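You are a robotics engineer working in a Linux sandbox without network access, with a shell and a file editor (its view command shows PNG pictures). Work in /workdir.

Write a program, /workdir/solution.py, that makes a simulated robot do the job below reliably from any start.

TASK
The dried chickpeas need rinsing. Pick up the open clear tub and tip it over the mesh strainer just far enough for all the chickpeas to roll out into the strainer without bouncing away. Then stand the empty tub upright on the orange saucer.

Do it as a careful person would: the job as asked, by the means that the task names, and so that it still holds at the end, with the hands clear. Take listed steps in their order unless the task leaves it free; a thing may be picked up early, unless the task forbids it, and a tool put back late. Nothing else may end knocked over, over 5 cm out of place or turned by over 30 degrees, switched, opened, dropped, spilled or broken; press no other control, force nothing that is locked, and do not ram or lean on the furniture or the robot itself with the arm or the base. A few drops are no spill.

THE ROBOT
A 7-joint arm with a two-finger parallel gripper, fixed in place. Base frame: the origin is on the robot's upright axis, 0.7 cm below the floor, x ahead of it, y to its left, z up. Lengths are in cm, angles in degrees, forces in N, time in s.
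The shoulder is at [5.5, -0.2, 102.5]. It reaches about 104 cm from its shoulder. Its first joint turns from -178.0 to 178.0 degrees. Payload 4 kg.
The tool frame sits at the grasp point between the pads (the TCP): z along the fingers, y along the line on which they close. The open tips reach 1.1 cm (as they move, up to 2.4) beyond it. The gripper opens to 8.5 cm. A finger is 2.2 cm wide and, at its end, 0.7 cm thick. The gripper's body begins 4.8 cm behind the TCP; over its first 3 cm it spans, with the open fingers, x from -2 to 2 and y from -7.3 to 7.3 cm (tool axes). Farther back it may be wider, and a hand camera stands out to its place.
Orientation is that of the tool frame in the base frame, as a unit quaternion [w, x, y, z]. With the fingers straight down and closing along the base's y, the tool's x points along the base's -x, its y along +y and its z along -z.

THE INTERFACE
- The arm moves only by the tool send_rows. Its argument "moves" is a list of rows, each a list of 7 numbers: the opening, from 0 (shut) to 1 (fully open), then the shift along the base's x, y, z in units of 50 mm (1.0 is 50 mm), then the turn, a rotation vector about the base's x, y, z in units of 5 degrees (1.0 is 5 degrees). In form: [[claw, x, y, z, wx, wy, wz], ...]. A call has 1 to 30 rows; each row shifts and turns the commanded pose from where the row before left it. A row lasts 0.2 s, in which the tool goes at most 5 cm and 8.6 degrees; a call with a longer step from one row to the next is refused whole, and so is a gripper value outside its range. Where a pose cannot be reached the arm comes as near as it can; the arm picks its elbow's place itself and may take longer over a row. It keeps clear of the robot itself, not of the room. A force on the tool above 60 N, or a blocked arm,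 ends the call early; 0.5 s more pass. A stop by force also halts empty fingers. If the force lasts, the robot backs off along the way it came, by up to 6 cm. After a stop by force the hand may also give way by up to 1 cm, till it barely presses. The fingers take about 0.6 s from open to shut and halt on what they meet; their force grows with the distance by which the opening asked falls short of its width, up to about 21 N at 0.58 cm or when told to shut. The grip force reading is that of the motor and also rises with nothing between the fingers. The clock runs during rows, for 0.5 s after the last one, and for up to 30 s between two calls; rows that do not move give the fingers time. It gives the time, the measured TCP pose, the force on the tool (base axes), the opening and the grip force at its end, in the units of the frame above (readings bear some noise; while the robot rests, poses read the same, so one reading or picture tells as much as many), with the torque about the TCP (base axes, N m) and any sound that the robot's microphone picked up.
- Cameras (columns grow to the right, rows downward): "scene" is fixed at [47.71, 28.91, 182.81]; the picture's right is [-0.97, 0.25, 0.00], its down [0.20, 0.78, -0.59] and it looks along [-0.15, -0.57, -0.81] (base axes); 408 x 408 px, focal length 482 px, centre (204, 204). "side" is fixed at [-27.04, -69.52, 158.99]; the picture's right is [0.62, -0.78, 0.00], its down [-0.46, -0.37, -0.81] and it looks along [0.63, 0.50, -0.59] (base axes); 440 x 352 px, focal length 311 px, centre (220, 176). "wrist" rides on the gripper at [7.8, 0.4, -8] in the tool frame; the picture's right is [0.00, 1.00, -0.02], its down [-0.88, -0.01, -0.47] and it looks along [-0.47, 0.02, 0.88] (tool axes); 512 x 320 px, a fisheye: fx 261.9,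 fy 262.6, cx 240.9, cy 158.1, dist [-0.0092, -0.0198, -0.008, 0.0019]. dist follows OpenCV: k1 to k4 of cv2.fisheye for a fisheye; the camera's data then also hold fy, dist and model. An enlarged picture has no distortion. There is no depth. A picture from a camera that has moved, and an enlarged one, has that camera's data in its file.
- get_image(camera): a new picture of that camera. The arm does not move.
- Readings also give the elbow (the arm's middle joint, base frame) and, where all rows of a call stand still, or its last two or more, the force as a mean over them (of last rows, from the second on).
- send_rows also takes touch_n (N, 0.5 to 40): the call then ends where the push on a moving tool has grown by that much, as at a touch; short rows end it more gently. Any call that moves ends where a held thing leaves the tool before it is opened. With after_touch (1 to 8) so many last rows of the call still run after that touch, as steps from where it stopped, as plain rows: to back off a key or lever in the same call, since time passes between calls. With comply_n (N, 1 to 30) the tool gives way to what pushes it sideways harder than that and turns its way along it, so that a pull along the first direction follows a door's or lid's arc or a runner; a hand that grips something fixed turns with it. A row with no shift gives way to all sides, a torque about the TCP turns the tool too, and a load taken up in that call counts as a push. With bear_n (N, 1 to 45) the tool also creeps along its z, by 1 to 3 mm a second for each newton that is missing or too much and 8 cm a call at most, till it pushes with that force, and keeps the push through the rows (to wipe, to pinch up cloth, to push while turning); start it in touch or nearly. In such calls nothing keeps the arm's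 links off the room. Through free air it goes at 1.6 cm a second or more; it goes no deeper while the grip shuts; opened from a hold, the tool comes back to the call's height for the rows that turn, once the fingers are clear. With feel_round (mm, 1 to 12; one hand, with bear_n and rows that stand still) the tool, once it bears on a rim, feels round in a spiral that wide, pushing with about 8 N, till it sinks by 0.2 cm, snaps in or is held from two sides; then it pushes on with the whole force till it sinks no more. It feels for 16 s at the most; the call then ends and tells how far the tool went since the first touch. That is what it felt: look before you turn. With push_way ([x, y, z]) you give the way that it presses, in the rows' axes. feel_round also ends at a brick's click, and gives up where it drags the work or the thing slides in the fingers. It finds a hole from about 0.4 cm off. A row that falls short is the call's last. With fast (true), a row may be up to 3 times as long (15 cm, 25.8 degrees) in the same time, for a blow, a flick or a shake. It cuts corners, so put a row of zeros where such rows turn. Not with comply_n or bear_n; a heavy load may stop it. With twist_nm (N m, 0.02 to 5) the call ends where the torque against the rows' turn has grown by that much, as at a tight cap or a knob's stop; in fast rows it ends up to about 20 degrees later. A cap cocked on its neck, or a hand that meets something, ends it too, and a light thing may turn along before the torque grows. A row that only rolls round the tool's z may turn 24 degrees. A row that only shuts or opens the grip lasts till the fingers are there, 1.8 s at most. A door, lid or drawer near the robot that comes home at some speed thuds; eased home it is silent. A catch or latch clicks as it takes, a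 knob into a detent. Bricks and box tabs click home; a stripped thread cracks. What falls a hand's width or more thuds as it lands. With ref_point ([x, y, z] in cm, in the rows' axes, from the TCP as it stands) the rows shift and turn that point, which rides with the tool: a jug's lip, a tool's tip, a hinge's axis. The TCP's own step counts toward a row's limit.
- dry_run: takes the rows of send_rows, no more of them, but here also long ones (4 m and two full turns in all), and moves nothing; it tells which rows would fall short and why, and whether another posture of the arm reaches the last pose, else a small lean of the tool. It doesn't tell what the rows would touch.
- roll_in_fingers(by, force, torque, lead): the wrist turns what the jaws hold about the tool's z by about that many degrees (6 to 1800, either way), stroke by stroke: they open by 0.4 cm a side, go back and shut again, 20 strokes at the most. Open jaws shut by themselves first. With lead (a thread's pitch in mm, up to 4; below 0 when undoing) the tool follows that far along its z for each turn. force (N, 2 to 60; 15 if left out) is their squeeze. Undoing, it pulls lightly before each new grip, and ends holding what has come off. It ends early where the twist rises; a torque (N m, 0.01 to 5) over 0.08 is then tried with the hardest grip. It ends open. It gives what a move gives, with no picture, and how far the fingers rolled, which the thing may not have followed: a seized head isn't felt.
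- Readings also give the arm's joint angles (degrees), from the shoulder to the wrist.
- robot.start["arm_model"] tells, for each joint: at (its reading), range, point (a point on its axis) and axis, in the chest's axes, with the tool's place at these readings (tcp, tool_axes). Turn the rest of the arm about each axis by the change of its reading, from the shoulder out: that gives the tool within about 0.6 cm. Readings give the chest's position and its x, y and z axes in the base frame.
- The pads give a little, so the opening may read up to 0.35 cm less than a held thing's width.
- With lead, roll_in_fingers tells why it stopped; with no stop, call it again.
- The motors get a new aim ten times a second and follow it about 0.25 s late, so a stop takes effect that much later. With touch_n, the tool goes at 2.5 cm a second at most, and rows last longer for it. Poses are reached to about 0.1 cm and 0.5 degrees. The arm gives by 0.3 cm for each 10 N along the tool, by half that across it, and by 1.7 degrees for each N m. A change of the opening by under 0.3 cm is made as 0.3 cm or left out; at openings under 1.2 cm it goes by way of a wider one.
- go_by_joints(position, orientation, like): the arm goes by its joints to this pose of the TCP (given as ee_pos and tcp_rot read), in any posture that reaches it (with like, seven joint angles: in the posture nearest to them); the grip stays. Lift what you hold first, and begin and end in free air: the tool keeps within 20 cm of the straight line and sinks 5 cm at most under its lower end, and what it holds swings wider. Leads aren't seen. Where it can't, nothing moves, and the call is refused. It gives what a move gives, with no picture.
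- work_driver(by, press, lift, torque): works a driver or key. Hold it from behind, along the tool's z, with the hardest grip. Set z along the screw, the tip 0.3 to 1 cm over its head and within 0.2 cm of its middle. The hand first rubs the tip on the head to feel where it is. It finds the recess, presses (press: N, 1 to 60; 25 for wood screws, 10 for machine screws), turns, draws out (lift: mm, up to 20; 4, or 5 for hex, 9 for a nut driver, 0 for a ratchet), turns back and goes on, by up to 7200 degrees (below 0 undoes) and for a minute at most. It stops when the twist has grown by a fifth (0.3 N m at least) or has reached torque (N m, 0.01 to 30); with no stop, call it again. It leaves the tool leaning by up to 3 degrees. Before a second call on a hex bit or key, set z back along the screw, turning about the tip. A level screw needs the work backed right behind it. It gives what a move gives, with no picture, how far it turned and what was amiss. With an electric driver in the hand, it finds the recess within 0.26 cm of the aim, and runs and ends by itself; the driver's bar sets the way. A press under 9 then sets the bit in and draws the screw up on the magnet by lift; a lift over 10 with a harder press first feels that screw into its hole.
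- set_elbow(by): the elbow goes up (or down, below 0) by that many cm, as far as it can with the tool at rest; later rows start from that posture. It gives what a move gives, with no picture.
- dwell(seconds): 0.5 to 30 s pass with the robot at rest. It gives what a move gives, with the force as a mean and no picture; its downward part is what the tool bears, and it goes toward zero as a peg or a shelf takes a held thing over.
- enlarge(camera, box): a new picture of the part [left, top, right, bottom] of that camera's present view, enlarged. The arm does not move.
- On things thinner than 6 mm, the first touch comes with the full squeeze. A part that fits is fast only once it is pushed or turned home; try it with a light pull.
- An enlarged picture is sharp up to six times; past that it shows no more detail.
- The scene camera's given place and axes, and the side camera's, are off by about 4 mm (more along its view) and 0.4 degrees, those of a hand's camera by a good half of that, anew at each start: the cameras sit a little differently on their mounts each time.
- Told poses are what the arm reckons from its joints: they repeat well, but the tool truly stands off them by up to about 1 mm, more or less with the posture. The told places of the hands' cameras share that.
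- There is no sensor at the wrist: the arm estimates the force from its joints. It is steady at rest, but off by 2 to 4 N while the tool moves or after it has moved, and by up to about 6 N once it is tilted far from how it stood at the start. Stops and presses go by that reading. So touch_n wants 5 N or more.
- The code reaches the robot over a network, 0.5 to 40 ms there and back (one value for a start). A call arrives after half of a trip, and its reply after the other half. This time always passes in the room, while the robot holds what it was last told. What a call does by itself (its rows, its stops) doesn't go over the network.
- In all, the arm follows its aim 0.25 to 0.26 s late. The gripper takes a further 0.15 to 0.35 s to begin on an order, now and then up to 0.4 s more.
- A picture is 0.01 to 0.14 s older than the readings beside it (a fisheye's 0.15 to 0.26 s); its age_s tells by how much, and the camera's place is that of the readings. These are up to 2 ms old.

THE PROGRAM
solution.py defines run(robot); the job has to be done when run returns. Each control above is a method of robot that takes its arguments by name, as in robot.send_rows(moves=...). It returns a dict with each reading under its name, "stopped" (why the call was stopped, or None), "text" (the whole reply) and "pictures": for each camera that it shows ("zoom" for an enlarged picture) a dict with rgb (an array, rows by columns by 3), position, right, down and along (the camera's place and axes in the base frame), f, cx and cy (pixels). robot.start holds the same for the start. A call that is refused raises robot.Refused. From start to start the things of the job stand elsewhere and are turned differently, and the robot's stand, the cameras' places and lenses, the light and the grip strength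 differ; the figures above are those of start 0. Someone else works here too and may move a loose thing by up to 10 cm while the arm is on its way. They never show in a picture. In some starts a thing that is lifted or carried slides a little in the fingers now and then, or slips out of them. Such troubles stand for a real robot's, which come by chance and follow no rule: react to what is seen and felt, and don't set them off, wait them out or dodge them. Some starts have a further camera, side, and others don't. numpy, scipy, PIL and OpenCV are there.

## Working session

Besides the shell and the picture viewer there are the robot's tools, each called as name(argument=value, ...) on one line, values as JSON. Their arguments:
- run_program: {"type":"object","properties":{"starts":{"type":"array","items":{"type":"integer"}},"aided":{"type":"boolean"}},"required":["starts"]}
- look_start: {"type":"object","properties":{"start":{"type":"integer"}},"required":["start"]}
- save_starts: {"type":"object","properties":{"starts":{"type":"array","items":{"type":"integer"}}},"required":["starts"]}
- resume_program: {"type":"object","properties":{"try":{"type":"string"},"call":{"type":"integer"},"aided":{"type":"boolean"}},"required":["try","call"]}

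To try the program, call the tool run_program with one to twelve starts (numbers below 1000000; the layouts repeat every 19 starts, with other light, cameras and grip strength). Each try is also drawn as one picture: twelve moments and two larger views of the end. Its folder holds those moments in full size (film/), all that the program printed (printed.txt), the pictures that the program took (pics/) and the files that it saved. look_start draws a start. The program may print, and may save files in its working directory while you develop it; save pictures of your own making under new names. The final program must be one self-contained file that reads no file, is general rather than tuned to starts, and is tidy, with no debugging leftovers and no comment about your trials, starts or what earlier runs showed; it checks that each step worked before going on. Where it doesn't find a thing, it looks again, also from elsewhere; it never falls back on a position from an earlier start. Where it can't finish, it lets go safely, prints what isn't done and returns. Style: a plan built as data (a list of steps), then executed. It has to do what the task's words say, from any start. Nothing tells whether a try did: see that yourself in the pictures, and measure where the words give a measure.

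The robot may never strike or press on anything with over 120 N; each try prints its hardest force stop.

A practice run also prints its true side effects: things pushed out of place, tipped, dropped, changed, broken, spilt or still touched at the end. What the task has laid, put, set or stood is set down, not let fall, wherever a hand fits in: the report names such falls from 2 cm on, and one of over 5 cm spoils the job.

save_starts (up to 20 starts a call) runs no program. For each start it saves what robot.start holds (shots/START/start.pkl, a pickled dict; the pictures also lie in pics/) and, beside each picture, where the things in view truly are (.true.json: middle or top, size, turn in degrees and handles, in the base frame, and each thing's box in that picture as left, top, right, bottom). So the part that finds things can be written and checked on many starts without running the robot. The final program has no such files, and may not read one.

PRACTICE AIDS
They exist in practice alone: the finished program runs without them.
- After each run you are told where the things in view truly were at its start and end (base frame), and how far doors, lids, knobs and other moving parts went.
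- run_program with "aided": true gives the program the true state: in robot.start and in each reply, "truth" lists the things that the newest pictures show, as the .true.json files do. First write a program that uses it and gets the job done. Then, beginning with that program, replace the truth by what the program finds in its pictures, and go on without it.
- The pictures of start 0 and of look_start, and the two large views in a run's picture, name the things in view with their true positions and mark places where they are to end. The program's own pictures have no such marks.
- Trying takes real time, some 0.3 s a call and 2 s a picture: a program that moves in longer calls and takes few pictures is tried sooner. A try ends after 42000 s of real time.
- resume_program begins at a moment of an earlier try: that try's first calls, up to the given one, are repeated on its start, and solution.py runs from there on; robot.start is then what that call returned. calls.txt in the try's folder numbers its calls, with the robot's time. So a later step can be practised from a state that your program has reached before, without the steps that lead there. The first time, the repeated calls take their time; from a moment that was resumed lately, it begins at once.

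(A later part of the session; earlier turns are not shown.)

```bash
cd /workdir; cut -c1-200 runs/009*/printed.txt
```

```text
like [-43.  10.   0.  79.  -0.  65.   0.] 0.0 got [-46.7, 10.4, -4.3, 79.2, 1.3, 65.5, -0.8] dt 5.5 err 0.04 None
t: 5.5
ee_pos: [43.95, -35.6, 116.09]
tcp_rot: [0.081, 0.908, -0.36, 0.201]
contact_force: [-0.2, -1.2, -2.2]
moment: [0.08, -0.6, 0.22]
grip_width: 8.51
finger_force: 0.0
joint angles: [-46.7, 10.4, -4.3, 79.2, 1.3, 65.5, -0.8]
elbow: [10.8, -5.9, 143.9]
chest position: [-0.0, -0.02, 102.48]
chest axes: [[1.0, 0.0, 0.0], [0.0, 1.0, 0.0], [0.0, 0.0, 1.0]]
like [ -43.   29.    0.   61.    0.   90. -100.] 0.0 got [-42.6, 29.3, 1.2, 60.9, -0.4, 89.8, -99.3] dt 5.7 err 0.04 None
t 12.9 go [ 43.9 -35.6 108.1] err 0.01 None [-42.5, 29.3, 1.3, 60.9, -0.5, 89.8, -99.6] [20.81, -14.28, 139.19] [0.4, -1.1, -0.7] 0.0 16.9 None
like [-43.  29.   0.  61.  -0.  90.  90.] 0.0 got [-44.1, 29.3, -1.2, 60.9, 0.4, 89.8, 89.6] dt 10.3 err 0.03 None
like [-18.  14.   0.  81.  -0.  55.  90.] 0.0 got [-20.2, 14.6, -2.8, 80.9, 1.5, 55.6, 88.9] dt 2.6 err 0.05 None
like [-21.   8.  -3. 104.   1.  25.  89.] 0.0 got [-21.5, 7.6, -3.4, 103.2, 0.5, 25.4, 89.5] dt 2.2 err 0.06 None
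like [-22.   7.  -3. 123.  -2.  -9.  92.] 0.0 got [-16.3, 7.1, 2.2, 122.7, 1.8, -8.6, 88.3] dt 2.4 err 0.05 None
like [-17.  12.   2. 135.   1. -41.  89.] 0.0 got [-16.2, 12.3, 2.6, 135.0, 0.9, -41.5, 88.9] dt 2.4 err 0.06 None
t 35.7 go [ 58.7 -18.  109.1] err 0.17 None [4.7, 22.3, 4.2, 134.6, -43.3, -65.0, 104.7] [21.99, 0.8, 141.39] [2.6, 0.3, 0.4] 0.0 17.0 None
t 37.4 go [ 57.1 -16.8 109.8] err 0.08 None [11.8, 31.9, 4.3, 135.9, -51.7, -84.8, 98.1] [27.9, 4.01, 138.22] [1.8, 1.4, -2.0] 0.0 17.0 None
t 39.0 go [ 55.6 -15.4 110.4] err 0.05 None [14.7, 40.7, 6.1, 138.2, -53.4, -100.0, 88.5] [32.71, 6.43, 134.29] [3.4, 2.5, -2.6] 0.0 17.1 None
t 40.7 go [ 54.2 -14.1 111.1] err 0.05 None [22.2, 50.3, 15.3, 138.0, -59.6, -108.0, 76.8] [36.3, 11.8, 129.19] [2.1, 1.7, -3.2] 0.0 16.6 None
t 43.2 go [ 57.1 -16.8 109.8] err 0.18 None [21.6, 32.4, 17.7, 136.2, -51.3, -78.7, 93.8] [27.31, 7.8, 137.9] [2.6, 2.5, -1.7] 0.0 16.7 None
t 44.9 go [ 58.7 -18.  109.1] err 0.03 None [16.0, 23.1, 18.2, 134.8, -41.8, -61.8, 99.6] [22.18, 4.1, 141.11] [0.8, 0.4, -0.1] 0.0 17.0 None
t 47.9 go [ 59.  -17.4 108.7] err 0.08 None [-4.3, 12.1, 16.3, 135.1, 4.4, -41.0, 84.2] [14.9, -1.19, 143.59] [1.8, -0.1, -0.3] 0.0 17.1 None
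like [-18.  12.   0. 135.   0. -41.  90.] 0.0 got [-16.4, 12.3, 2.3, 134.8, 0.8, -41.1, 89.2] dt 1.3 err 0.07 None
like [-18.   7.   0. 123.   2.  -9.  89.] 0.0 got [-17.2, 7.1, 1.5, 122.9, 3.6, -9.1, 86.8] dt 2.4 err 0.04 None
like [-18.   7.   0. 104.  -0.  25.  90.] 0.0 got [-19.5, 7.5, -1.3, 103.9, 0.0, 24.4, 90.0] dt 2.4 err 0.04 None
like [-18.  14.   0.  81.  -0.  55.  90.] 0.0 got [-19.0, 14.4, -0.8, 81.4, 0.1, 55.0, 89.9] dt 2.2 err 0.09 None
t 57.8 go [ 59.5 -17.6 110.6] err 0.11 None [-19.6, 7.4, -1.3, 103.5, 0.4, 25.2, 90.1] [10.9, -2.3, 144.21] [3.5, -0.2, -1.1] 0.0 16.7 None
t 59.5 go [ 59.  -17.4 108.1] err 0.10 None [-19.6, 7.2, -1.4, 122.6, -0.5, -8.5, 90.9] [10.8, -2.3, 144.21] [4.1, -0.4, 0.8] 0.0 16.8 None
t 61.2 go [ 59.  -17.4 108.7] err 0.09 None [-20.4, 12.2, -1.9, 134.7, 0.7, -40.7, 89.6] [14.09, -3.61, 143.6] [3.7, 2.9, -1.0] 0.0 17.1 None
t 62.8 go [ 59.  -17.4 108.1] err 0.01 None [-19.5, 7.2, -1.1, 123.5, 0.1, -10.2, 90.3] [10.82, -2.3, 144.19] [3.5, 0.2, -0.3] 0.0 17.7 None
t 64.5 go [ 59.5 -17.6 110.6] err 0.07 None [-12.4, 7.5, 6.5, 103.3, -2.0, 25.6, 91.4] [11.27, -1.69, 144.21] [0.9, 1.1, -0.7] 0.0 17.2 None
t 66.0 go [ 59.9 -17.7 113.1] err 0.06 None [-13.5, 14.3, 6.8, 81.4, -2.9, 55.3, 92.5] [16.11, -3.01, 143.2] [-0.1, 0.8, -1.1] 0.0 16.7 None
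like [-43.  29.   0.  61.   0.  90. -90.] 0.0 got [-42.9, 29.1, 0.5, 61.3, -0.1, 89.4, -89.7] dt 9.9 err 0.07 None
t 81.2 go [ 43.9 -35.6 108.1] err 0.08 None [-61.8, 33.5, -37.8, 60.4, 20.0, 91.7, 76.4] [16.2, -20.51, 137.81] [2.1, -1.0, -0.8] 0.0 16.8 None
t: 83.2
ee_pos: [43.9, -35.58, 108.09]
tcp_rot: [0.002, 0.918, 0.396, 0.0]
contact_force: [1.7, -0.1, -1.1]
moment: [0.08, 0.16, 0.19]
grip_width: 0.0
finger_force: 16.8
joint angles: [-45.2, 29.2, -3.7, 61.3, 1.9, 89.4, 88.6]
elbow: [19.99, -14.9, 139.19]
out of reach, approached as far as the arm can: row 1
chest position: [-0.0, -0.02, 102.48]
chest axes: [[1.0, 0.0, 0.0], [0.0, 1.0, 0.0], [0.0, 0.0, 1.0]]
```

```bash
cd /workdir && ls . dev runs && cat dev/lib1.py dev/kin.py
```

```text
.:
dev
pics
runs
shots
solution.py
start0

dev:
aided1.py
kin.py
lib0.py
lib1.py
m.png
mont.py
scene_a.png
scene_b.png
sheet.py
showlog.py
stats.py
wrist_a.png

runs:
002_start0
003_start5
005_start0
005_start5
006_start0
006_start5
007_start0
007_start1
007_start3
007_start7
008_start10
008_start11
008_start12
008_start13
008_start14
008_start15
008_start16
008_start2
008_start4
008_start6
008_start8
008_start9
009_start0
import numpy as np, cv2, pickle
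from scipy.spatial.transform import Rotation as Rot
def pr(*a): print(*a,file=open('log.txt','a'))
Z=np.array([0,0,1.])
def unit(az): return np.array([np.cos(np.radians(az)),np.sin(np.radians(az)),0])
def azim(v): return np.degrees(np.arctan2(v[1],v[0]))
def wrap(a): return (a+180)%360-180
def rot_of(r):
    w,x,y,z=r['tcp_rot']; return Rot.from_quat([x,y,z,w])
def down(az):
    x=unit(az); return Rot.from_matrix(np.c_[x,np.cross(-Z,x),-Z])
def tip(az,deg): return Rot.from_rotvec(np.cross(Z,unit(az))*np.radians(deg))
def project(c,P):
    d=np.asarray(P,float)-c['position']; x,y,z=d@c['right'],d@c['down'],d@c['along']
    if c.get('model')=='fisheye':
        r=np.hypot(x,y)+1e-9; t=np.arctan2(r,z); k=c['dist']
        s=t*(1+k[0]*t**2+k[1]*t**4+k[2]*t**6+k[3]*t**8)/r
        return np.stack([c['cx']+c['f']*x*s,c['cy']+c['fy']*y*s],-1)
    return np.stack([c['cx']+c['f']*x/z,c['cy']+c['f']*y/z],-1)
class Arm:
    def __init__(s,robot):
        s.r=robot; s.take(robot.start); s.g=1.0
    def take(s,r):
        s.last=r; s.p=np.array(r['ee_pos']); s.R=rot_of(r)
    def rows(s,path,v,w):
        p,R=s.p,s.R; out=[]
        for q,Q in path:
            d=np.array(q)-p; rv=np.degrees((Q*R.inv()).as_rotvec())
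            n=max(1,int(np.ceil(max(np.linalg.norm(d)/v,np.linalg.norm(rv)/w))))
            out+=[[float(x) for x in (s.g,*(d/n/5),*(rv/n/5))]]*n
            p,R=np.array(q),Q
        return out
    def dry(s,path): return s.r.dry_run(moves=s.rows(path,1e3,1e3))['text']
    def go(s,path,g=None,v=4.0,w=8.0,**kw):
        if g is not None: s.g=g
        rows=s.rows(path,v,w)
        for i in range(0,len(rows),30):
            s.take(s.r.send_rows(moves=rows[i:i+30],**kw))
            if s.last['stopped']: break
        err=np.linalg.norm(s.p-path[-1][0])
        pr('t',s.last['t'],'go',np.round(path[-1][0],1),'err %.2f'%err,s.last['stopped'],s.last['joint angles'],s.last['elbow'],s.last['contact_force'],s.last['grip_width'],s.last['finger_force'],s.last.get('sound'))
        if err>1 and not s.last['stopped']:
            print(s.last['text']); raise RuntimeError('short')
        return s.last
def zoom_at(robot,cam,c,P,half):
    u,v=project(c,P); h,w=c['rgb'].shape[:2]
    u=np.clip(u,half,w-half); v=np.clip(v,half,h-half)
    return robot.enlarge(camera=cam,box=[int(u-half),int(v-half),int(u+half),int(v+half)])
class Kin:
    def __init__(s,st):
        m=st['arm_model']; C=np.array(st['chest axes']).T; o=np.array(st['chest position'])
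        s.at=np.array(m['at']); s.rng=np.array(m['range']); s.pt=np.array(m['point'])@C.T+o
        s.ax=np.array(m['axis'])@C.T; s.ax/=np.linalg.norm(s.ax,axis=1)[:,None]
        s.tcp=C@m['tcp']+o; s.R0=rot_of(st)
    def fk(s,q):
        R=Rot.identity(); t=np.zeros(3); pts=[];axs=[]
        for a,p,d in zip(s.ax,s.pt,np.radians(q-s.at)):
            pts.append(R.apply(p)+t); axs.append(R.apply(a))
            R=R*Rot.from_rotvec(a*d); t=pts[-1]-R.apply(p)
        p=R.apply(s.tcp)+t
        return p,R*s.R0,np.c_[np.cross(axs,p-np.array(pts)),30*np.array(axs)].T
    def ik(s,p,R,q):
        q=np.array(q,float)
        for i in range(60):
            p1,R1,J=s.fk(q); J[:,2]=0
            e=np.r_[p-p1,30*(R*R1.inv()).as_rotvec()]
            dq=np.degrees(np.linalg.solve(J.T@J+4*np.eye(7),J.T@e))
            q=np.clip(q+dq*min(1,15/(abs(dq).max()+1e-9)),*s.rng.T)
        return q,np.linalg.norm(e)
```

```bash
cd /workdir && cat dev/aided1.py && cat solution.py | tail -120 && cat dev/mont.py dev/showlog.py
```

```text
def box(x,y,z):
    g=[np.linspace(a,b,max(2,int((b-a)/1.2)+1)) for a,b in (x,y,z)]
    return np.stack(np.meshgrid(*g),-1).reshape(-1,3)
def cyl(r,z):
    return np.array([r*unit(a)+Z*h for a in range(0,360,20) for h in np.arange(z[0],z[1]+.1,1.5)])
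HAND=np.vstack([box((-1.2,1.2),(-3,3),(-3,2.4)),box((-2,2),(-5,5),(-5,-3)),box((-2,2),(-6.8,6.8),(-10,-5)),cyl(4.6,(-35,-8)),
   box((4,11),(-2,2),(-12,-6.5)),box((4,9),(-4.8,4.8),(-19,-13)),box((-6.5,-4),(-2,2),(-14,-8.5))])
def gap(P,S):
    r=np.hypot(*(P[:,:2]-S[:2]).T); q=np.c_[r,P[:,2]-S[2]]
    a,b=np.array([12.3,-.3]),np.array([7.5,-12])
    t=np.clip((q-a)@(b-a)/((b-a)@(b-a)),0,1)
    return np.linalg.norm(q-a-t[:,None]*(b-a),axis=1).min()-.4
def run(robot):
    st=robot.start; a=Arm(robot); B=np.array([6,0,0.]); log=[]
    T={t['name']:t for t in st['truth']}
    c0=st['pictures']['wrist']; cam_t={k:a.R.inv().apply(c0[k]) for k in ('right','down','along')}; cam_p=a.R.inv().apply(c0['position']-a.p)
    def wristcam():
        c=dict(c0); c.update({k:a.R.apply(v) for k,v in cam_t.items()}); c['position']=a.p+a.R.apply(cam_p); return c
    def snap(tag,cam,P=None,rad=None):
        if P is None: r=robot.get_image(camera=cam); pic=r['pictures'][cam]
        else:
            c=wristcam() if cam=='wrist' else st['pictures'][cam]
            r=zoom_at(robot,cam,c,P,min(159,c['f']*rad/np.linalg.norm(P-c['position']))); pic=r['pictures']['zoom']
        for t in r['truth']:
            if t['name'] in ('mesh strainer','saucer') and np.linalg.norm(np.subtract(t['centre'],T[t['name']]['centre']))>.3: print('MOVED',tag,t)
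            if t['name'] in T: T[t['name']]=t
        log.append(dict(tag=tag,cam=cam,pic=pic,p=a.p,q=a.R.as_quat(),T=dict(T)))
    def tubstate(tag):
        t=T['food tub']; pr('TUB',tag,t['centre'],t['yaw'],t['tilt'],'in hand',np.round(a.R.inv().apply(np.array(t['centre'])-a.p),1))
    C=lambda n:np.array(T[n]['centre'])
    def view(eye,target):
        b=azim(eye-B); v=target-eye; lean=28+np.degrees(np.arctan2(v@unit(b),-v[2]))
        R=tip(b+180,min(lean,35))*down(b); return eye-R.apply(cam_p),R
    def turn(p,R,cam,n=2):
        cur=azim(a.R.apply([1,0,0])); b0=azim(a.p-B); j=a.last['joint angles'][6]
        c_from=b0+j+wrap(cur-b0-j); b1=azim(p-B); c_to=b1+wrap(cam-b1)
        s0=(a.R*down(c_from).inv()).as_rotvec(); s1=(R*down(c_to).inv()).as_rotvec()
        return [(a.p+(p-a.p)*k,Rot.from_rotvec(s0+(s1-s0)*k)*down(c_from+(c_to-c_from)*k)) for k in (.25,.5,.75,1)]
    try:
        tub,S,sa=C('food tub'),C('mesh strainer'),C('saucer'); z0=T['saucer']['foot_top_z'][0]
        snap('s_tub','scene',tub,12); snap('s_S','scene',S,18); snap('s_sa','scene',sa,11)
        for i,(tg,back,h) in enumerate(((sa,15,38),(S,20,45),(tub,3,33))):
            b=azim(tg-B)-(8 if i==1 else 0); r=min(np.linalg.norm((tg-B)[:2])-back,60)
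            p,R=view(B+unit(b)*r+Z*(z0+h),tg)
            a.go(turn(p,R,b))
            snap(f'v{i}','wrist'); tubstate(i)
            snap(f'v{i}_tub','wrist',tub,12)
            if i!=1: snap(f'v{i}_sa','wrist',sa,10)
            else: snap(f'v{i}_S','wrist',S,17)
        for attempt in range(3):
            tub,S=C('food tub'),C('mesh strainer'); yaw=T['food tub']['yaw']; zr=T['food tub']['foot_top_z'][1]; S[2]=zs=T['mesh strainer']['foot_top_z'][1]
            cands=[]
            for k in range(4):
                out=yaw+90*k; half=(7.3,5.4)[k%2]
                g=tub+unit(out)*(half-.5); g[2]=zr-1.7
                for h in (1,-1):
                    cam=out-90*h; R=tip(out,6)*down(cam); P=g+R.apply(HAND)
                    reach=73.4-np.linalg.norm(g+R.apply([0,0,-31])-B-Z*102.5)
                    psi=wrap(cam-azim(g-B)); clear=gap(P,S); far=((P-tub)@unit(azim(tub-B))).max()
                    cost=far+5*max(0,3-clear)+5*max(0,4-reach)+max(0,abs(psi)-150)+(k%2==0)*1
                    cands.append((cost,k,h,g,R,cam,half,out,reach,clear,psi))
            cost,k,h,g,R,cam,half,out,reach,clear,psi=min(cands,key=lambda c:c[0]); print('GRASP',round(cost,1),k,h,half,wrap(out),np.round([reach,clear,psi],1))
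            up=R.apply([0,0,-1]); hi=g+Z*14; hi-=unit(azim(g-B))*max(0,np.linalg.norm((g-B)[:2])-54)
            a.go(turn(hi,R,cam)+[(g+up*7,R)],g=1)
            snap('pre','wrist'); snap('pre_tub','wrist',tub,11); tubstate('pre')
            if np.linalg.norm(C('food tub')-tub)<.4: break
            print('TUB MOVED'); a.go([(hi,R)])
        a.go([(a.p,R)],g=.35)
        a.go([(g,R)],v=1,touch_n=8)
        snap('at','wrist'); tubstate('at')
        a.go([(g,R)]*6,g=0)
        snap('shut','wrist'); tubstate('shut')
        Rt=Rot.from_euler('z',out+180,degrees=True); pt=np.r_[tub[:2],zr]
        hp,hR=Rt.inv().apply(g-pt),Rt.inv()*R
        def hand(p,Q): return p+Q.apply(hp),Q*hR
        def level(az): return Rot.from_euler('z',az,degrees=True)
        wide=12.7-half
        TUB=np.array([[x*(half-s-c1),y*(wide-s-c2),z] for x in(1,-1) for y in(1,-1) for s,z in((0,0),(.45,-3),(.9,-6.2)) for c1,c2 in((0,2.3),(.6,.6),(2.3,0))])
        def inhand(tag):
            snap(tag,'wrist'); tubstate(tag)
            r=robot.enlarge(camera='wrist',box=[192,0,512,320] if h>0 else [0,0,320,320]); log.append(dict(log[-1],tag=tag+'_z',pic=r['pictures']['zoom']))
        a.go([(g+Z*3,R)],v=.6); inhand('lift')
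        b=azim(tub-B); P=B+unit(b)*min(50,np.linalg.norm((tub-B)[:2]))+Z*(zs+9)
        beta=azim(S-B); d0=b+wrap(cam-b)-90*h; d1=beta-180*h-25
        mid=pt+(P-pt)*[.6,.6,1]
        a.go([hand(mid,Rt),hand(P,Rt)]+[hand(P,level(d0+(d1-d0)*k)) for k in np.linspace(0,1,9)[1:]],v=2,w=7)
        inhand('turned'); snap('turned_S','scene',S,20)
        S=C('mesh strainer'); S[2]=zs
        def pour(th,off):
            d1=azim(S-B)-180*h+off; d=unit(d1)
            Q=tip(d1,th)*level(d1); u=Q.apply(TUB)@d; lip=Q.apply([half,0,0])
            p=S+d*min(-(u.max()+u.min())/2+2*(th<50),max(-lip@d-2,-7-u.min()))+unit(d1+90)*(h<0)
            p[2]=zs-lip[2]-4
            if th<=35: p[2]=zs+3-Q.apply(TUB)[:,2].min()
            while True:
                q,R=hand(p,Q)
                if gap(np.vstack([p+Q.apply(TUB),q+R.apply(HAND)]),S)>1.8: break
                p[2]+=.1
            if th%10==0 and off==-35: pr('  pour',th,'lip',np.round([(p+lip-S)@d,(p+lip-S)[2]],1))
            return q,R
        ok=[]
        for off in (-25,-35):
            t=a.dry([pour(t,off) for t in (35,45,55,65,75,85,95,105,115,125,135)]); pr('DRY',off,t[:200])
            if 'short by' not in t or 'short: row 11' in t: ok.append(off)
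        off=(ok+[-25])[0]
        a.go([pour(35,off)],v=2,w=4); inhand('p35'); a.go([pour(t,off) for t in (45,55,65)],v=1,w=3); a.go([pour(t,off) for t in (75,85,95)],v=1,w=2); inhand('p95')
        for th in (100,103,106,109):
            a.go([pour(th,off)]*6,w=.5); snap(f'p{th}','wrist'); tubstate(th)
        a.go([pour(t,off) for t in (105,95,85,75,65,55,45,35)],v=2,w=5); inhand('back35')
        a.go([hand(P,level(d1))],v=2.5,w=5)
        sa=C('saucer'); d2=azim(sa-B)
        a.go([hand(P,level(d1+(d2-d1)*k)) for k in np.linspace(0,1,9)[1:]],v=2,w=8); inhand('back0')
        for dz in (7,2):
            sa=C('saucer'); sa[2]=T['saucer']['foot_top_z'][1]+6.2
            a.go([hand(sa+Z*dz-unit(d2)*(dz-2),level(d2))],v=2); inhand(f'over{dz}')
        snap('over_s','scene',sa,14)
        sa=C('saucer'); sa[2]=T['saucer']['foot_top_z'][1]+6.2
        a.go([hand(sa-Z*.5,level(d2))],v=.3,touch_n=6); inhand('set')
        a.go([(a.p,a.R)]*5,g=.3); inhand('open')
        a.go([(a.p+a.R.apply([0,0,-5]),a.R)],v=1); a.go([(a.p+Z*7-unit(d2)*8,a.R)],g=1)
        snap('end','wrist'); snap('end_tub','wrist',sa-Z*3,12); tubstate('end'); snap('end_s','scene',sa-3*Z,12); snap('end_S','scene',S-6*Z,18); snap('end_side','side',sa-3*Z,12)
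    finally:
        pickle.dump(log,open('log.pkl','wb'))
import numpy as np, cv2, pickle
from scipy.spatial.transform import Rotation as Rot
def pr(*a): print(*a,file=open('log.txt','a'))
Z=np.array([0,0,1.])
def unit(az): return np.array([np.cos(np.radians(az)),np.sin(np.radians(az)),0])
def azim(v): return np.degrees(np.arctan2(v[1],v[0]))
def wrap(a): return (a+180)%360-180
def rot_of(r):
    w,x,y,z=r['tcp_rot']; return Rot.from_quat([x,y,z,w])
def down(az):
    x=unit(az); return Rot.from_matrix(np.c_[x,np.cross(-Z,x),-Z])
def tip(az,deg): return Rot.from_rotvec(np.cross(Z,unit(az))*np.radians(deg))
def project(c,P):
    d=np.asarray(P,float)-c['position']; x,y,z=d@c['right'],d@c['down'],d@c['along']
    if c.get('model')=='fisheye':
        r=np.hypot(x,y)+1e-9; t=np.arctan2(r,z); k=c['dist']
        s=t*(1+k[0]*t**2+k[1]*t**4+k[2]*t**6+k[3]*t**8)/r
        return np.stack([c['cx']+c['f']*x*s,c['cy']+c['fy']*y*s],-1)
    return np.stack([c['cx']+c['f']*x/z,c['cy']+c['f']*y/z],-1)
class Arm:
    def __init__(s,robot):
        s.r=robot; s.take(robot.start); s.g=1.0
    def take(s,r):
        s.last=r; s.p=np.array(r['ee_pos']); s.R=rot_of(r)
    def rows(s,path,v,w):
        p,R=s.p,s.R; out=[]
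        for q,Q in path:
            d=np.array(q)-p; rv=np.degrees((Q*R.inv()).as_rotvec())
            n=max(1,int(np.ceil(max(np.linalg.norm(d)/v,np.linalg.norm(rv)/w))))
            out+=[[float(x) for x in (s.g,*(d/n/5),*(rv/n/5))]]*n
            p,R=np.array(q),Q
        return out
    def dry(s,path): return s.r.dry_run(moves=s.rows(path,1e3,1e3))['text']
    def go(s,path,g=None,v=4.0,w=8.0,**kw):
        if g is not None: s.g=g
        rows=s.rows(path,v,w)
        for i in range(0,len(rows),30):
            s.take(s.r.send_rows(moves=rows[i:i+30],**kw))
            if s.last['stopped']: break
        err=np.linalg.norm(s.p-path[-1][0])
        pr('t',s.last['t'],'go',np.round(path[-1][0],1),'err %.2f'%err,s.last['stopped'],s.last['joint angles'],s.last['elbow'],s.last['contact_force'],s.last['grip_width'],s.last['finger_force'],s.last.get('sound'))
        if err>1 and not s.last['stopped']:
            print(s.last['text']); raise RuntimeError('short')
        return s.last
def zoom_at(robot,cam,c,P,half):
    u,v=project(c,P); h,w=c['rgb'].shape[:2]
    u=np.clip(u,half,w-half); v=np.clip(v,half,h-half)
    return robot.enlarge(camera=cam,box=[int(u-half),int(v-half),int(u+half),int(v+half)])
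class Kin:
    def __init__(s,st):
        m=st['arm_model']; C=np.array(st['chest axes']).T; o=np.array(st['chest position'])
        s.at=np.array(m['at']); s.rng=np.array(m['range']); s.pt=np.array(m['point'])@C.T+o
        s.ax=np.array(m['axis'])@C.T; s.ax/=np.linalg.norm(s.ax,axis=1)[:,None]
        s.tcp=C@m['tcp']+o; s.R0=rot_of(st)
    def fk(s,q):
        R=Rot.identity(); t=np.zeros(3); pts=[];axs=[]
        for a,p,d in zip(s.ax,s.pt,np.radians(q-s.at)):
            pts.append(R.apply(p)+t); axs.append(R.apply(a))
            R=R*Rot.from_rotvec(a*d); t=pts[-1]-R.apply(p)
        p=R.apply(s.tcp)+t
        return p,R*s.R0,np.c_[np.cross(axs,p-np.array(pts)),30*np.array(axs)].T
    def ik(s,p,R,q):
        q=np.array(q,float)
        for i in range(60):
            p1,R1,J=s.fk(q); J[:,2]=0
            e=np.r_[p-p1,30*(R*R1.inv()).as_rotvec()]
            dq=np.degrees(np.linalg.solve(J.T@J+4*np.eye(7),J.T@e))
            q=np.clip(q+dq*min(1,15/(abs(dq).max()+1e-9)),*s.rng.T)
        return q,np.linalg.norm(e)
pr=print
def run(robot):
    st=robot.start; K=Kin(st)
    T={t['name']:t for t in st['truth']}
    S=np.array(T['mesh strainer']['centre']); zs=T['mesh strainer']['foot_top_z'][1]; S[2]=zs
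    a=Arm(robot); B=np.array([6,0,0.]); beta=azim(S-B); bt=beta-25
    def gj(p,R,seed):
        q,e=K.ik(p,R,seed); x,y,z,w=R.as_quat(); t=a.last['t']
        try:
            r=robot.go_by_joints(position=list(map(float,p)),orientation=[w,x,y,z],like=list(map(float,q))); a.take(r)
            print('like',np.round(q),round(e,2),'got',r['joint angles'],'dt %.1f'%(r['t']-t),'err %.2f'%np.linalg.norm(a.p-p),r['stopped'])
        except robot.Refused as ex: print('refused',ex,q,e)
    P=B+unit(bt)*52+Z*(zs+9)
    gj(P+8*Z,tip(bt+180,25)*down(bt),[bt,20,0,90,0,50,0]); print(a.last['text'])
    gj(P,down(bt-100),[bt,20,0,90,0,50,-100])
    a.go([(a.p,a.R)],g=0)
    gj(P,down(bt+90),[bt,20,0,90,0,50,90])
    def pose(th,off=0):
        d=beta+180+off
        return S+unit(d)*np.interp(th,[35,65,90,120],[-3,-2,-2,4])+Z*np.interp(th,[35,65,90,120],[14,9,10,12]),tip(d,th-6)*down(beta+off+90)
    gj(*pose(35),[beta,20,0,90,0,50,90])
    for th in (50,65,80): gj(*pose(th),a.last['joint angles'])
    for th,off in ((90,-20),(100,-25),(110,-25),(120,-25),(100,-25),(90,-20),(80,0)): a.go([pose(th,off)],w=2)
    for th in (80,65,50,35): gj(*pose(th),[beta,20,0,110,0,60-th,90])
    for th in (50,65,80,65,50,35): a.go([pose(th)],w=3)
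    gj(P,down(bt-90),[bt,20,0,90,0,50,-90])
    a.go([(P,down(bt)),(P,down(bt+90))])
    r=robot.set_elbow(by=20); print(r['text'])
import sys,cv2,numpy as np,os
out=sys.argv[1]; cols=int(sys.argv[2]); W=int(sys.argv[3]); fs=sys.argv[4:]
ims=[]
for f in fs:
    im=cv2.imread(f); s=W/im.shape[1]; im=cv2.resize(im,None,fx=s,fy=s,interpolation=cv2.INTER_CUBIC if s>1 else cv2.INTER_AREA)
    lab=f.split('/')[1].split('_start')[-1]+' '+os.path.basename(f)[:-4] if f.count('/')>1 else os.path.basename(f)
    cv2.putText(im,lab,(3,14),0,0.45,(0,0,255),1); ims.append(im[:,:W])
rows=[]
for i in range(0,len(ims),cols):
    r=ims[i:i+cols]; H=max(x.shape[0] for x in r)
    row=np.zeros((H,W*cols,3),np.uint8)
    for j,x in enumerate(r): row[:x.shape[0],j*W:j*W+x.shape[1]]=x
    rows.append(row)
cv2.imwrite(out,np.vstack(rows))
import sys,cv2,numpy as np,pickle,re
cols=int(sys.argv[1]); W=int(sys.argv[2]); pat=sys.argv[3]; ims=[]
for d in sys.argv[4:]:
    for e in pickle.load(open(d+'/log.pkl','rb')):
        if not re.fullmatch(pat,e['tag']): continue
        im=e['pic']['rgb'][:,:,::-1].copy(); s=W/im.shape[1]; im=cv2.resize(im,None,fx=s,fy=s,interpolation=cv2.INTER_CUBIC if s>1 else cv2.INTER_AREA)
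        cv2.putText(im,d.split('start')[-1]+' '+e['tag'],(3,14),0,0.5,(0,0,255),1); ims.append(im[:,:W])
rows=[]
for i in range(0,len(ims),cols):
    r=ims[i:i+cols]; H=max(x.shape[0] for x in r)
    row=np.zeros((H,W*cols,3),np.uint8)
    for j,x in enumerate(r): row[:x.shape[0],j*W:j*W+x.shape[1]]=x
    rows.append(row)
cv2.imwrite('dev/m.png',np.vstack(rows))
```

```bash
cd /workdir && python3 dev/mont.py dev/m.png 5 400 $(for i in $(seq 0 18); do ls shots/$i/pics/*scene.png; done) && cat shots/0/pics/*scene.true.json | head -c 3000
```

```text
{"time_s": 0.0, "things": [{"name": "food tub", "centre": [44.5, -34.5, 90.0], "size": [14.6, 10.8, 6.2], "yaw": 144.0, "tilt": 0, "foot_top_z": [86.9, 93.1], "box": [116, 190, 186, 250]}, {"name": "mesh strainer", "centre": [57.1, -16.8, 93.0], "size": [25.4, 24.8, 12.3], "yaw": -34.0, "tilt": 0, "foot_top_z": [86.9, 99.1], "box": [31, 224, 170, 352]}, {"name": "saucer", "centre": [16.8, -47.5, 87.7], "size": [14.0, 14.0, 1.8], "yaw": -153.0, "tilt": 0, "foot_top_z": [86.9, 88.6], "box": [222, 142, 276, 183]}]}
```

View /workdir/dev/m.png

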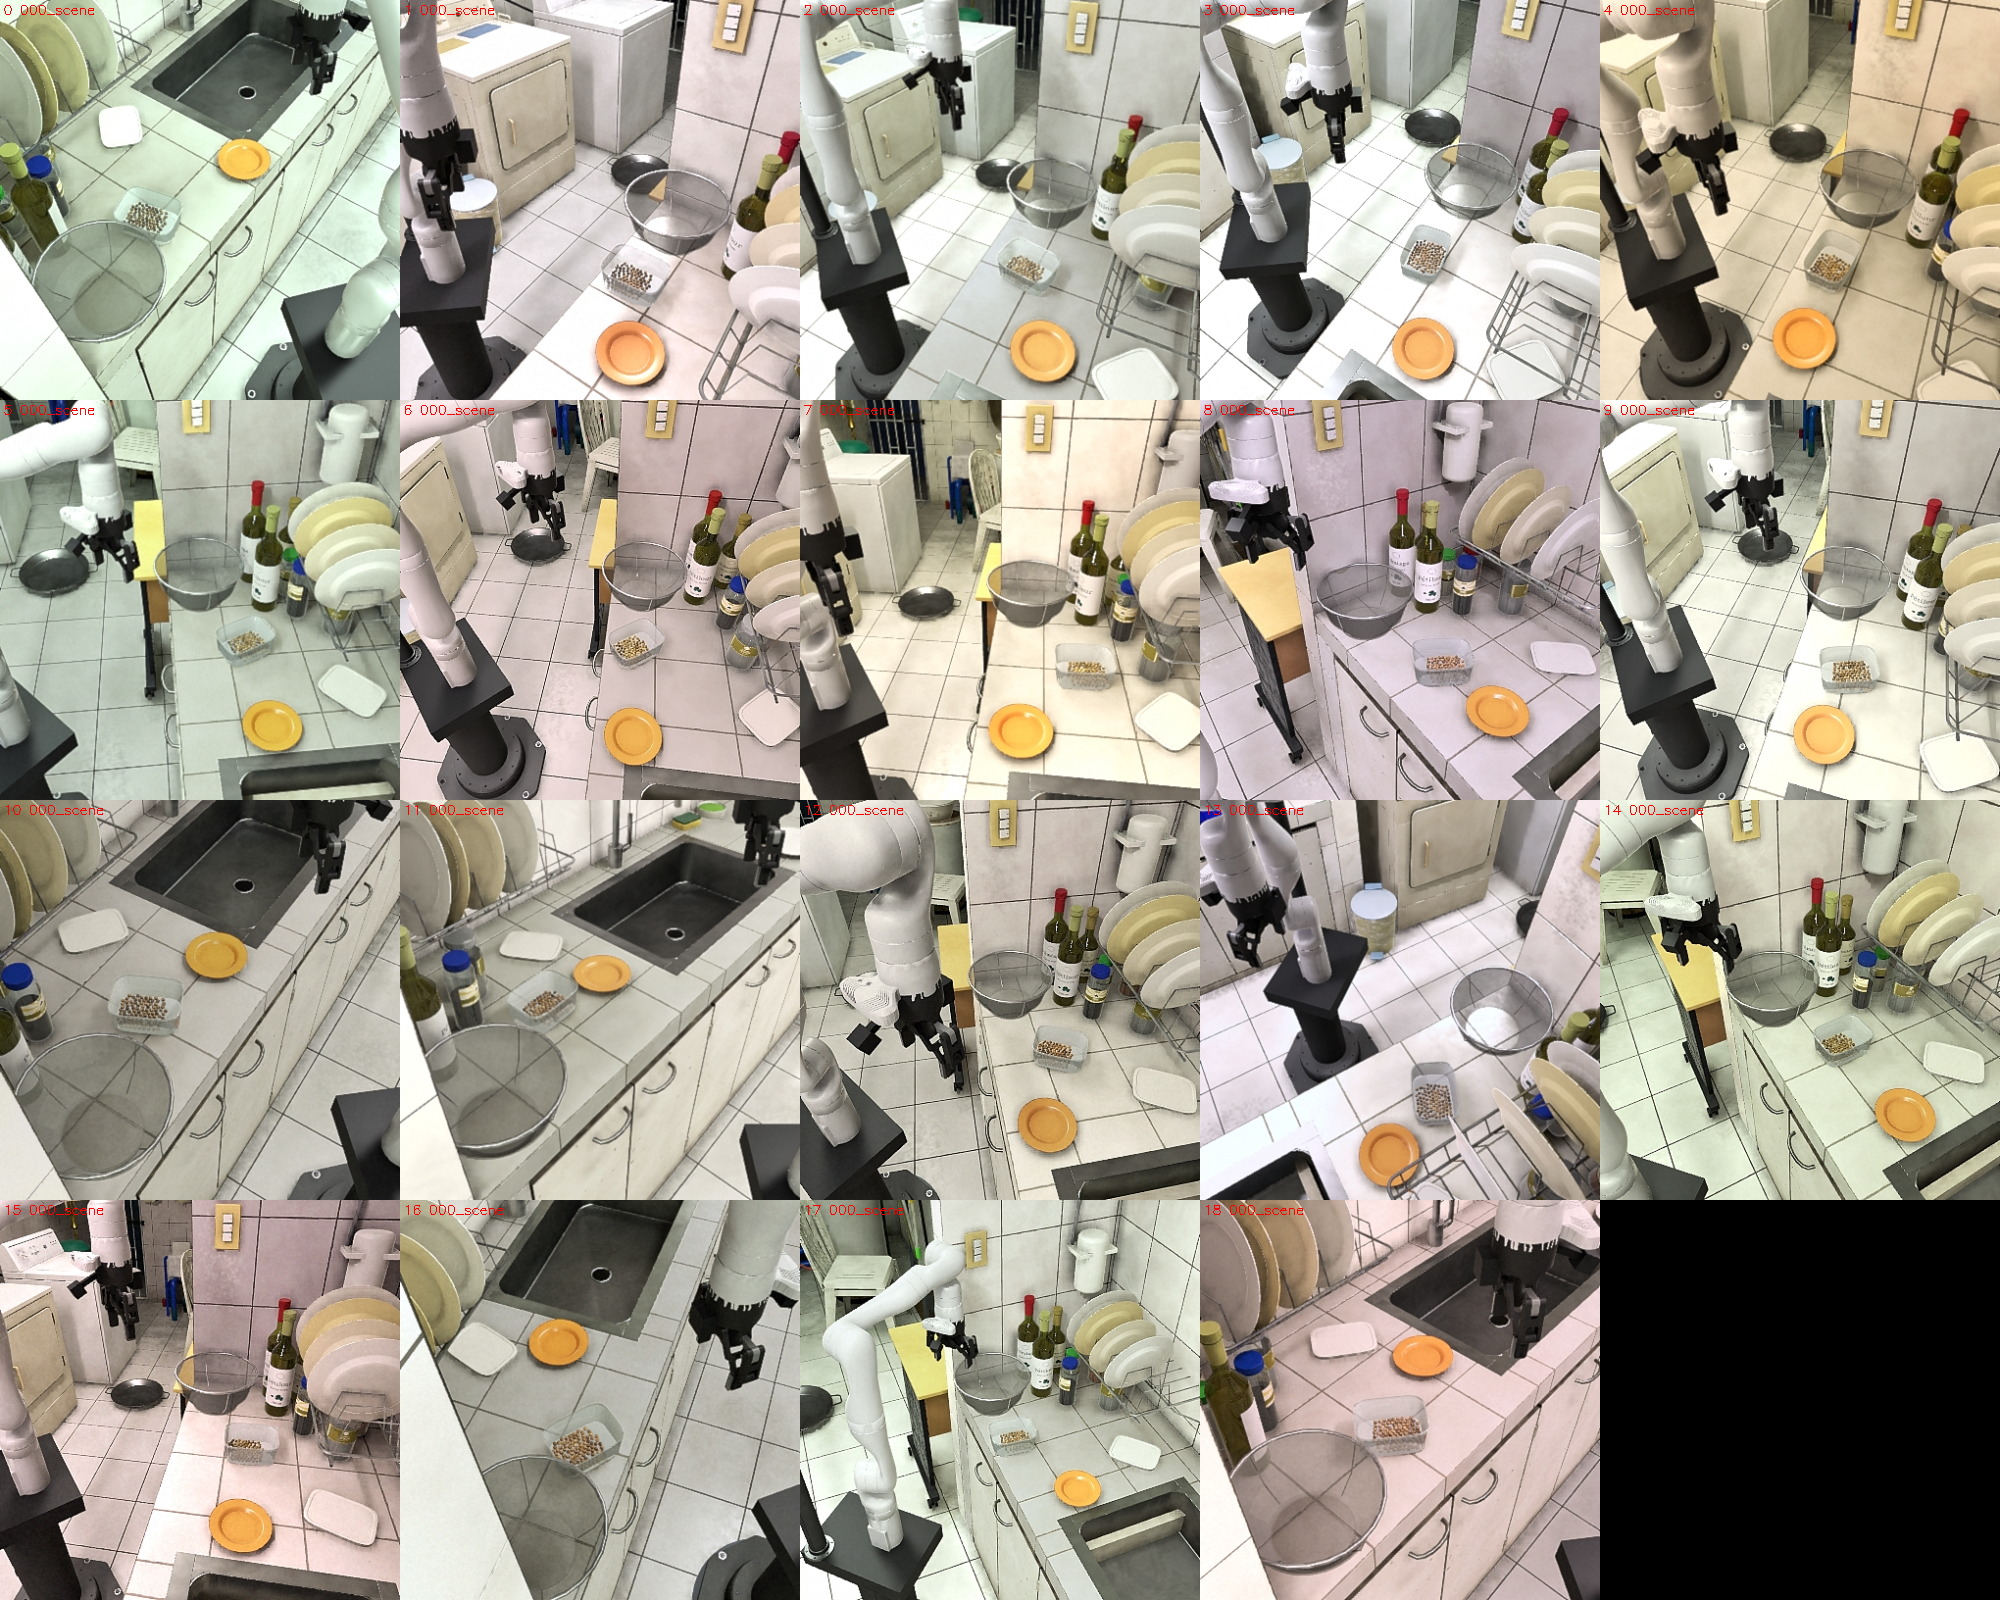

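```bash
cd /workdir && python3 dev/showlog.py 4 500 'v0|v1|v2|pre' runs/007_start{0,1,3,7} runs/008_start{2,8}
```

```text
(no output)
```

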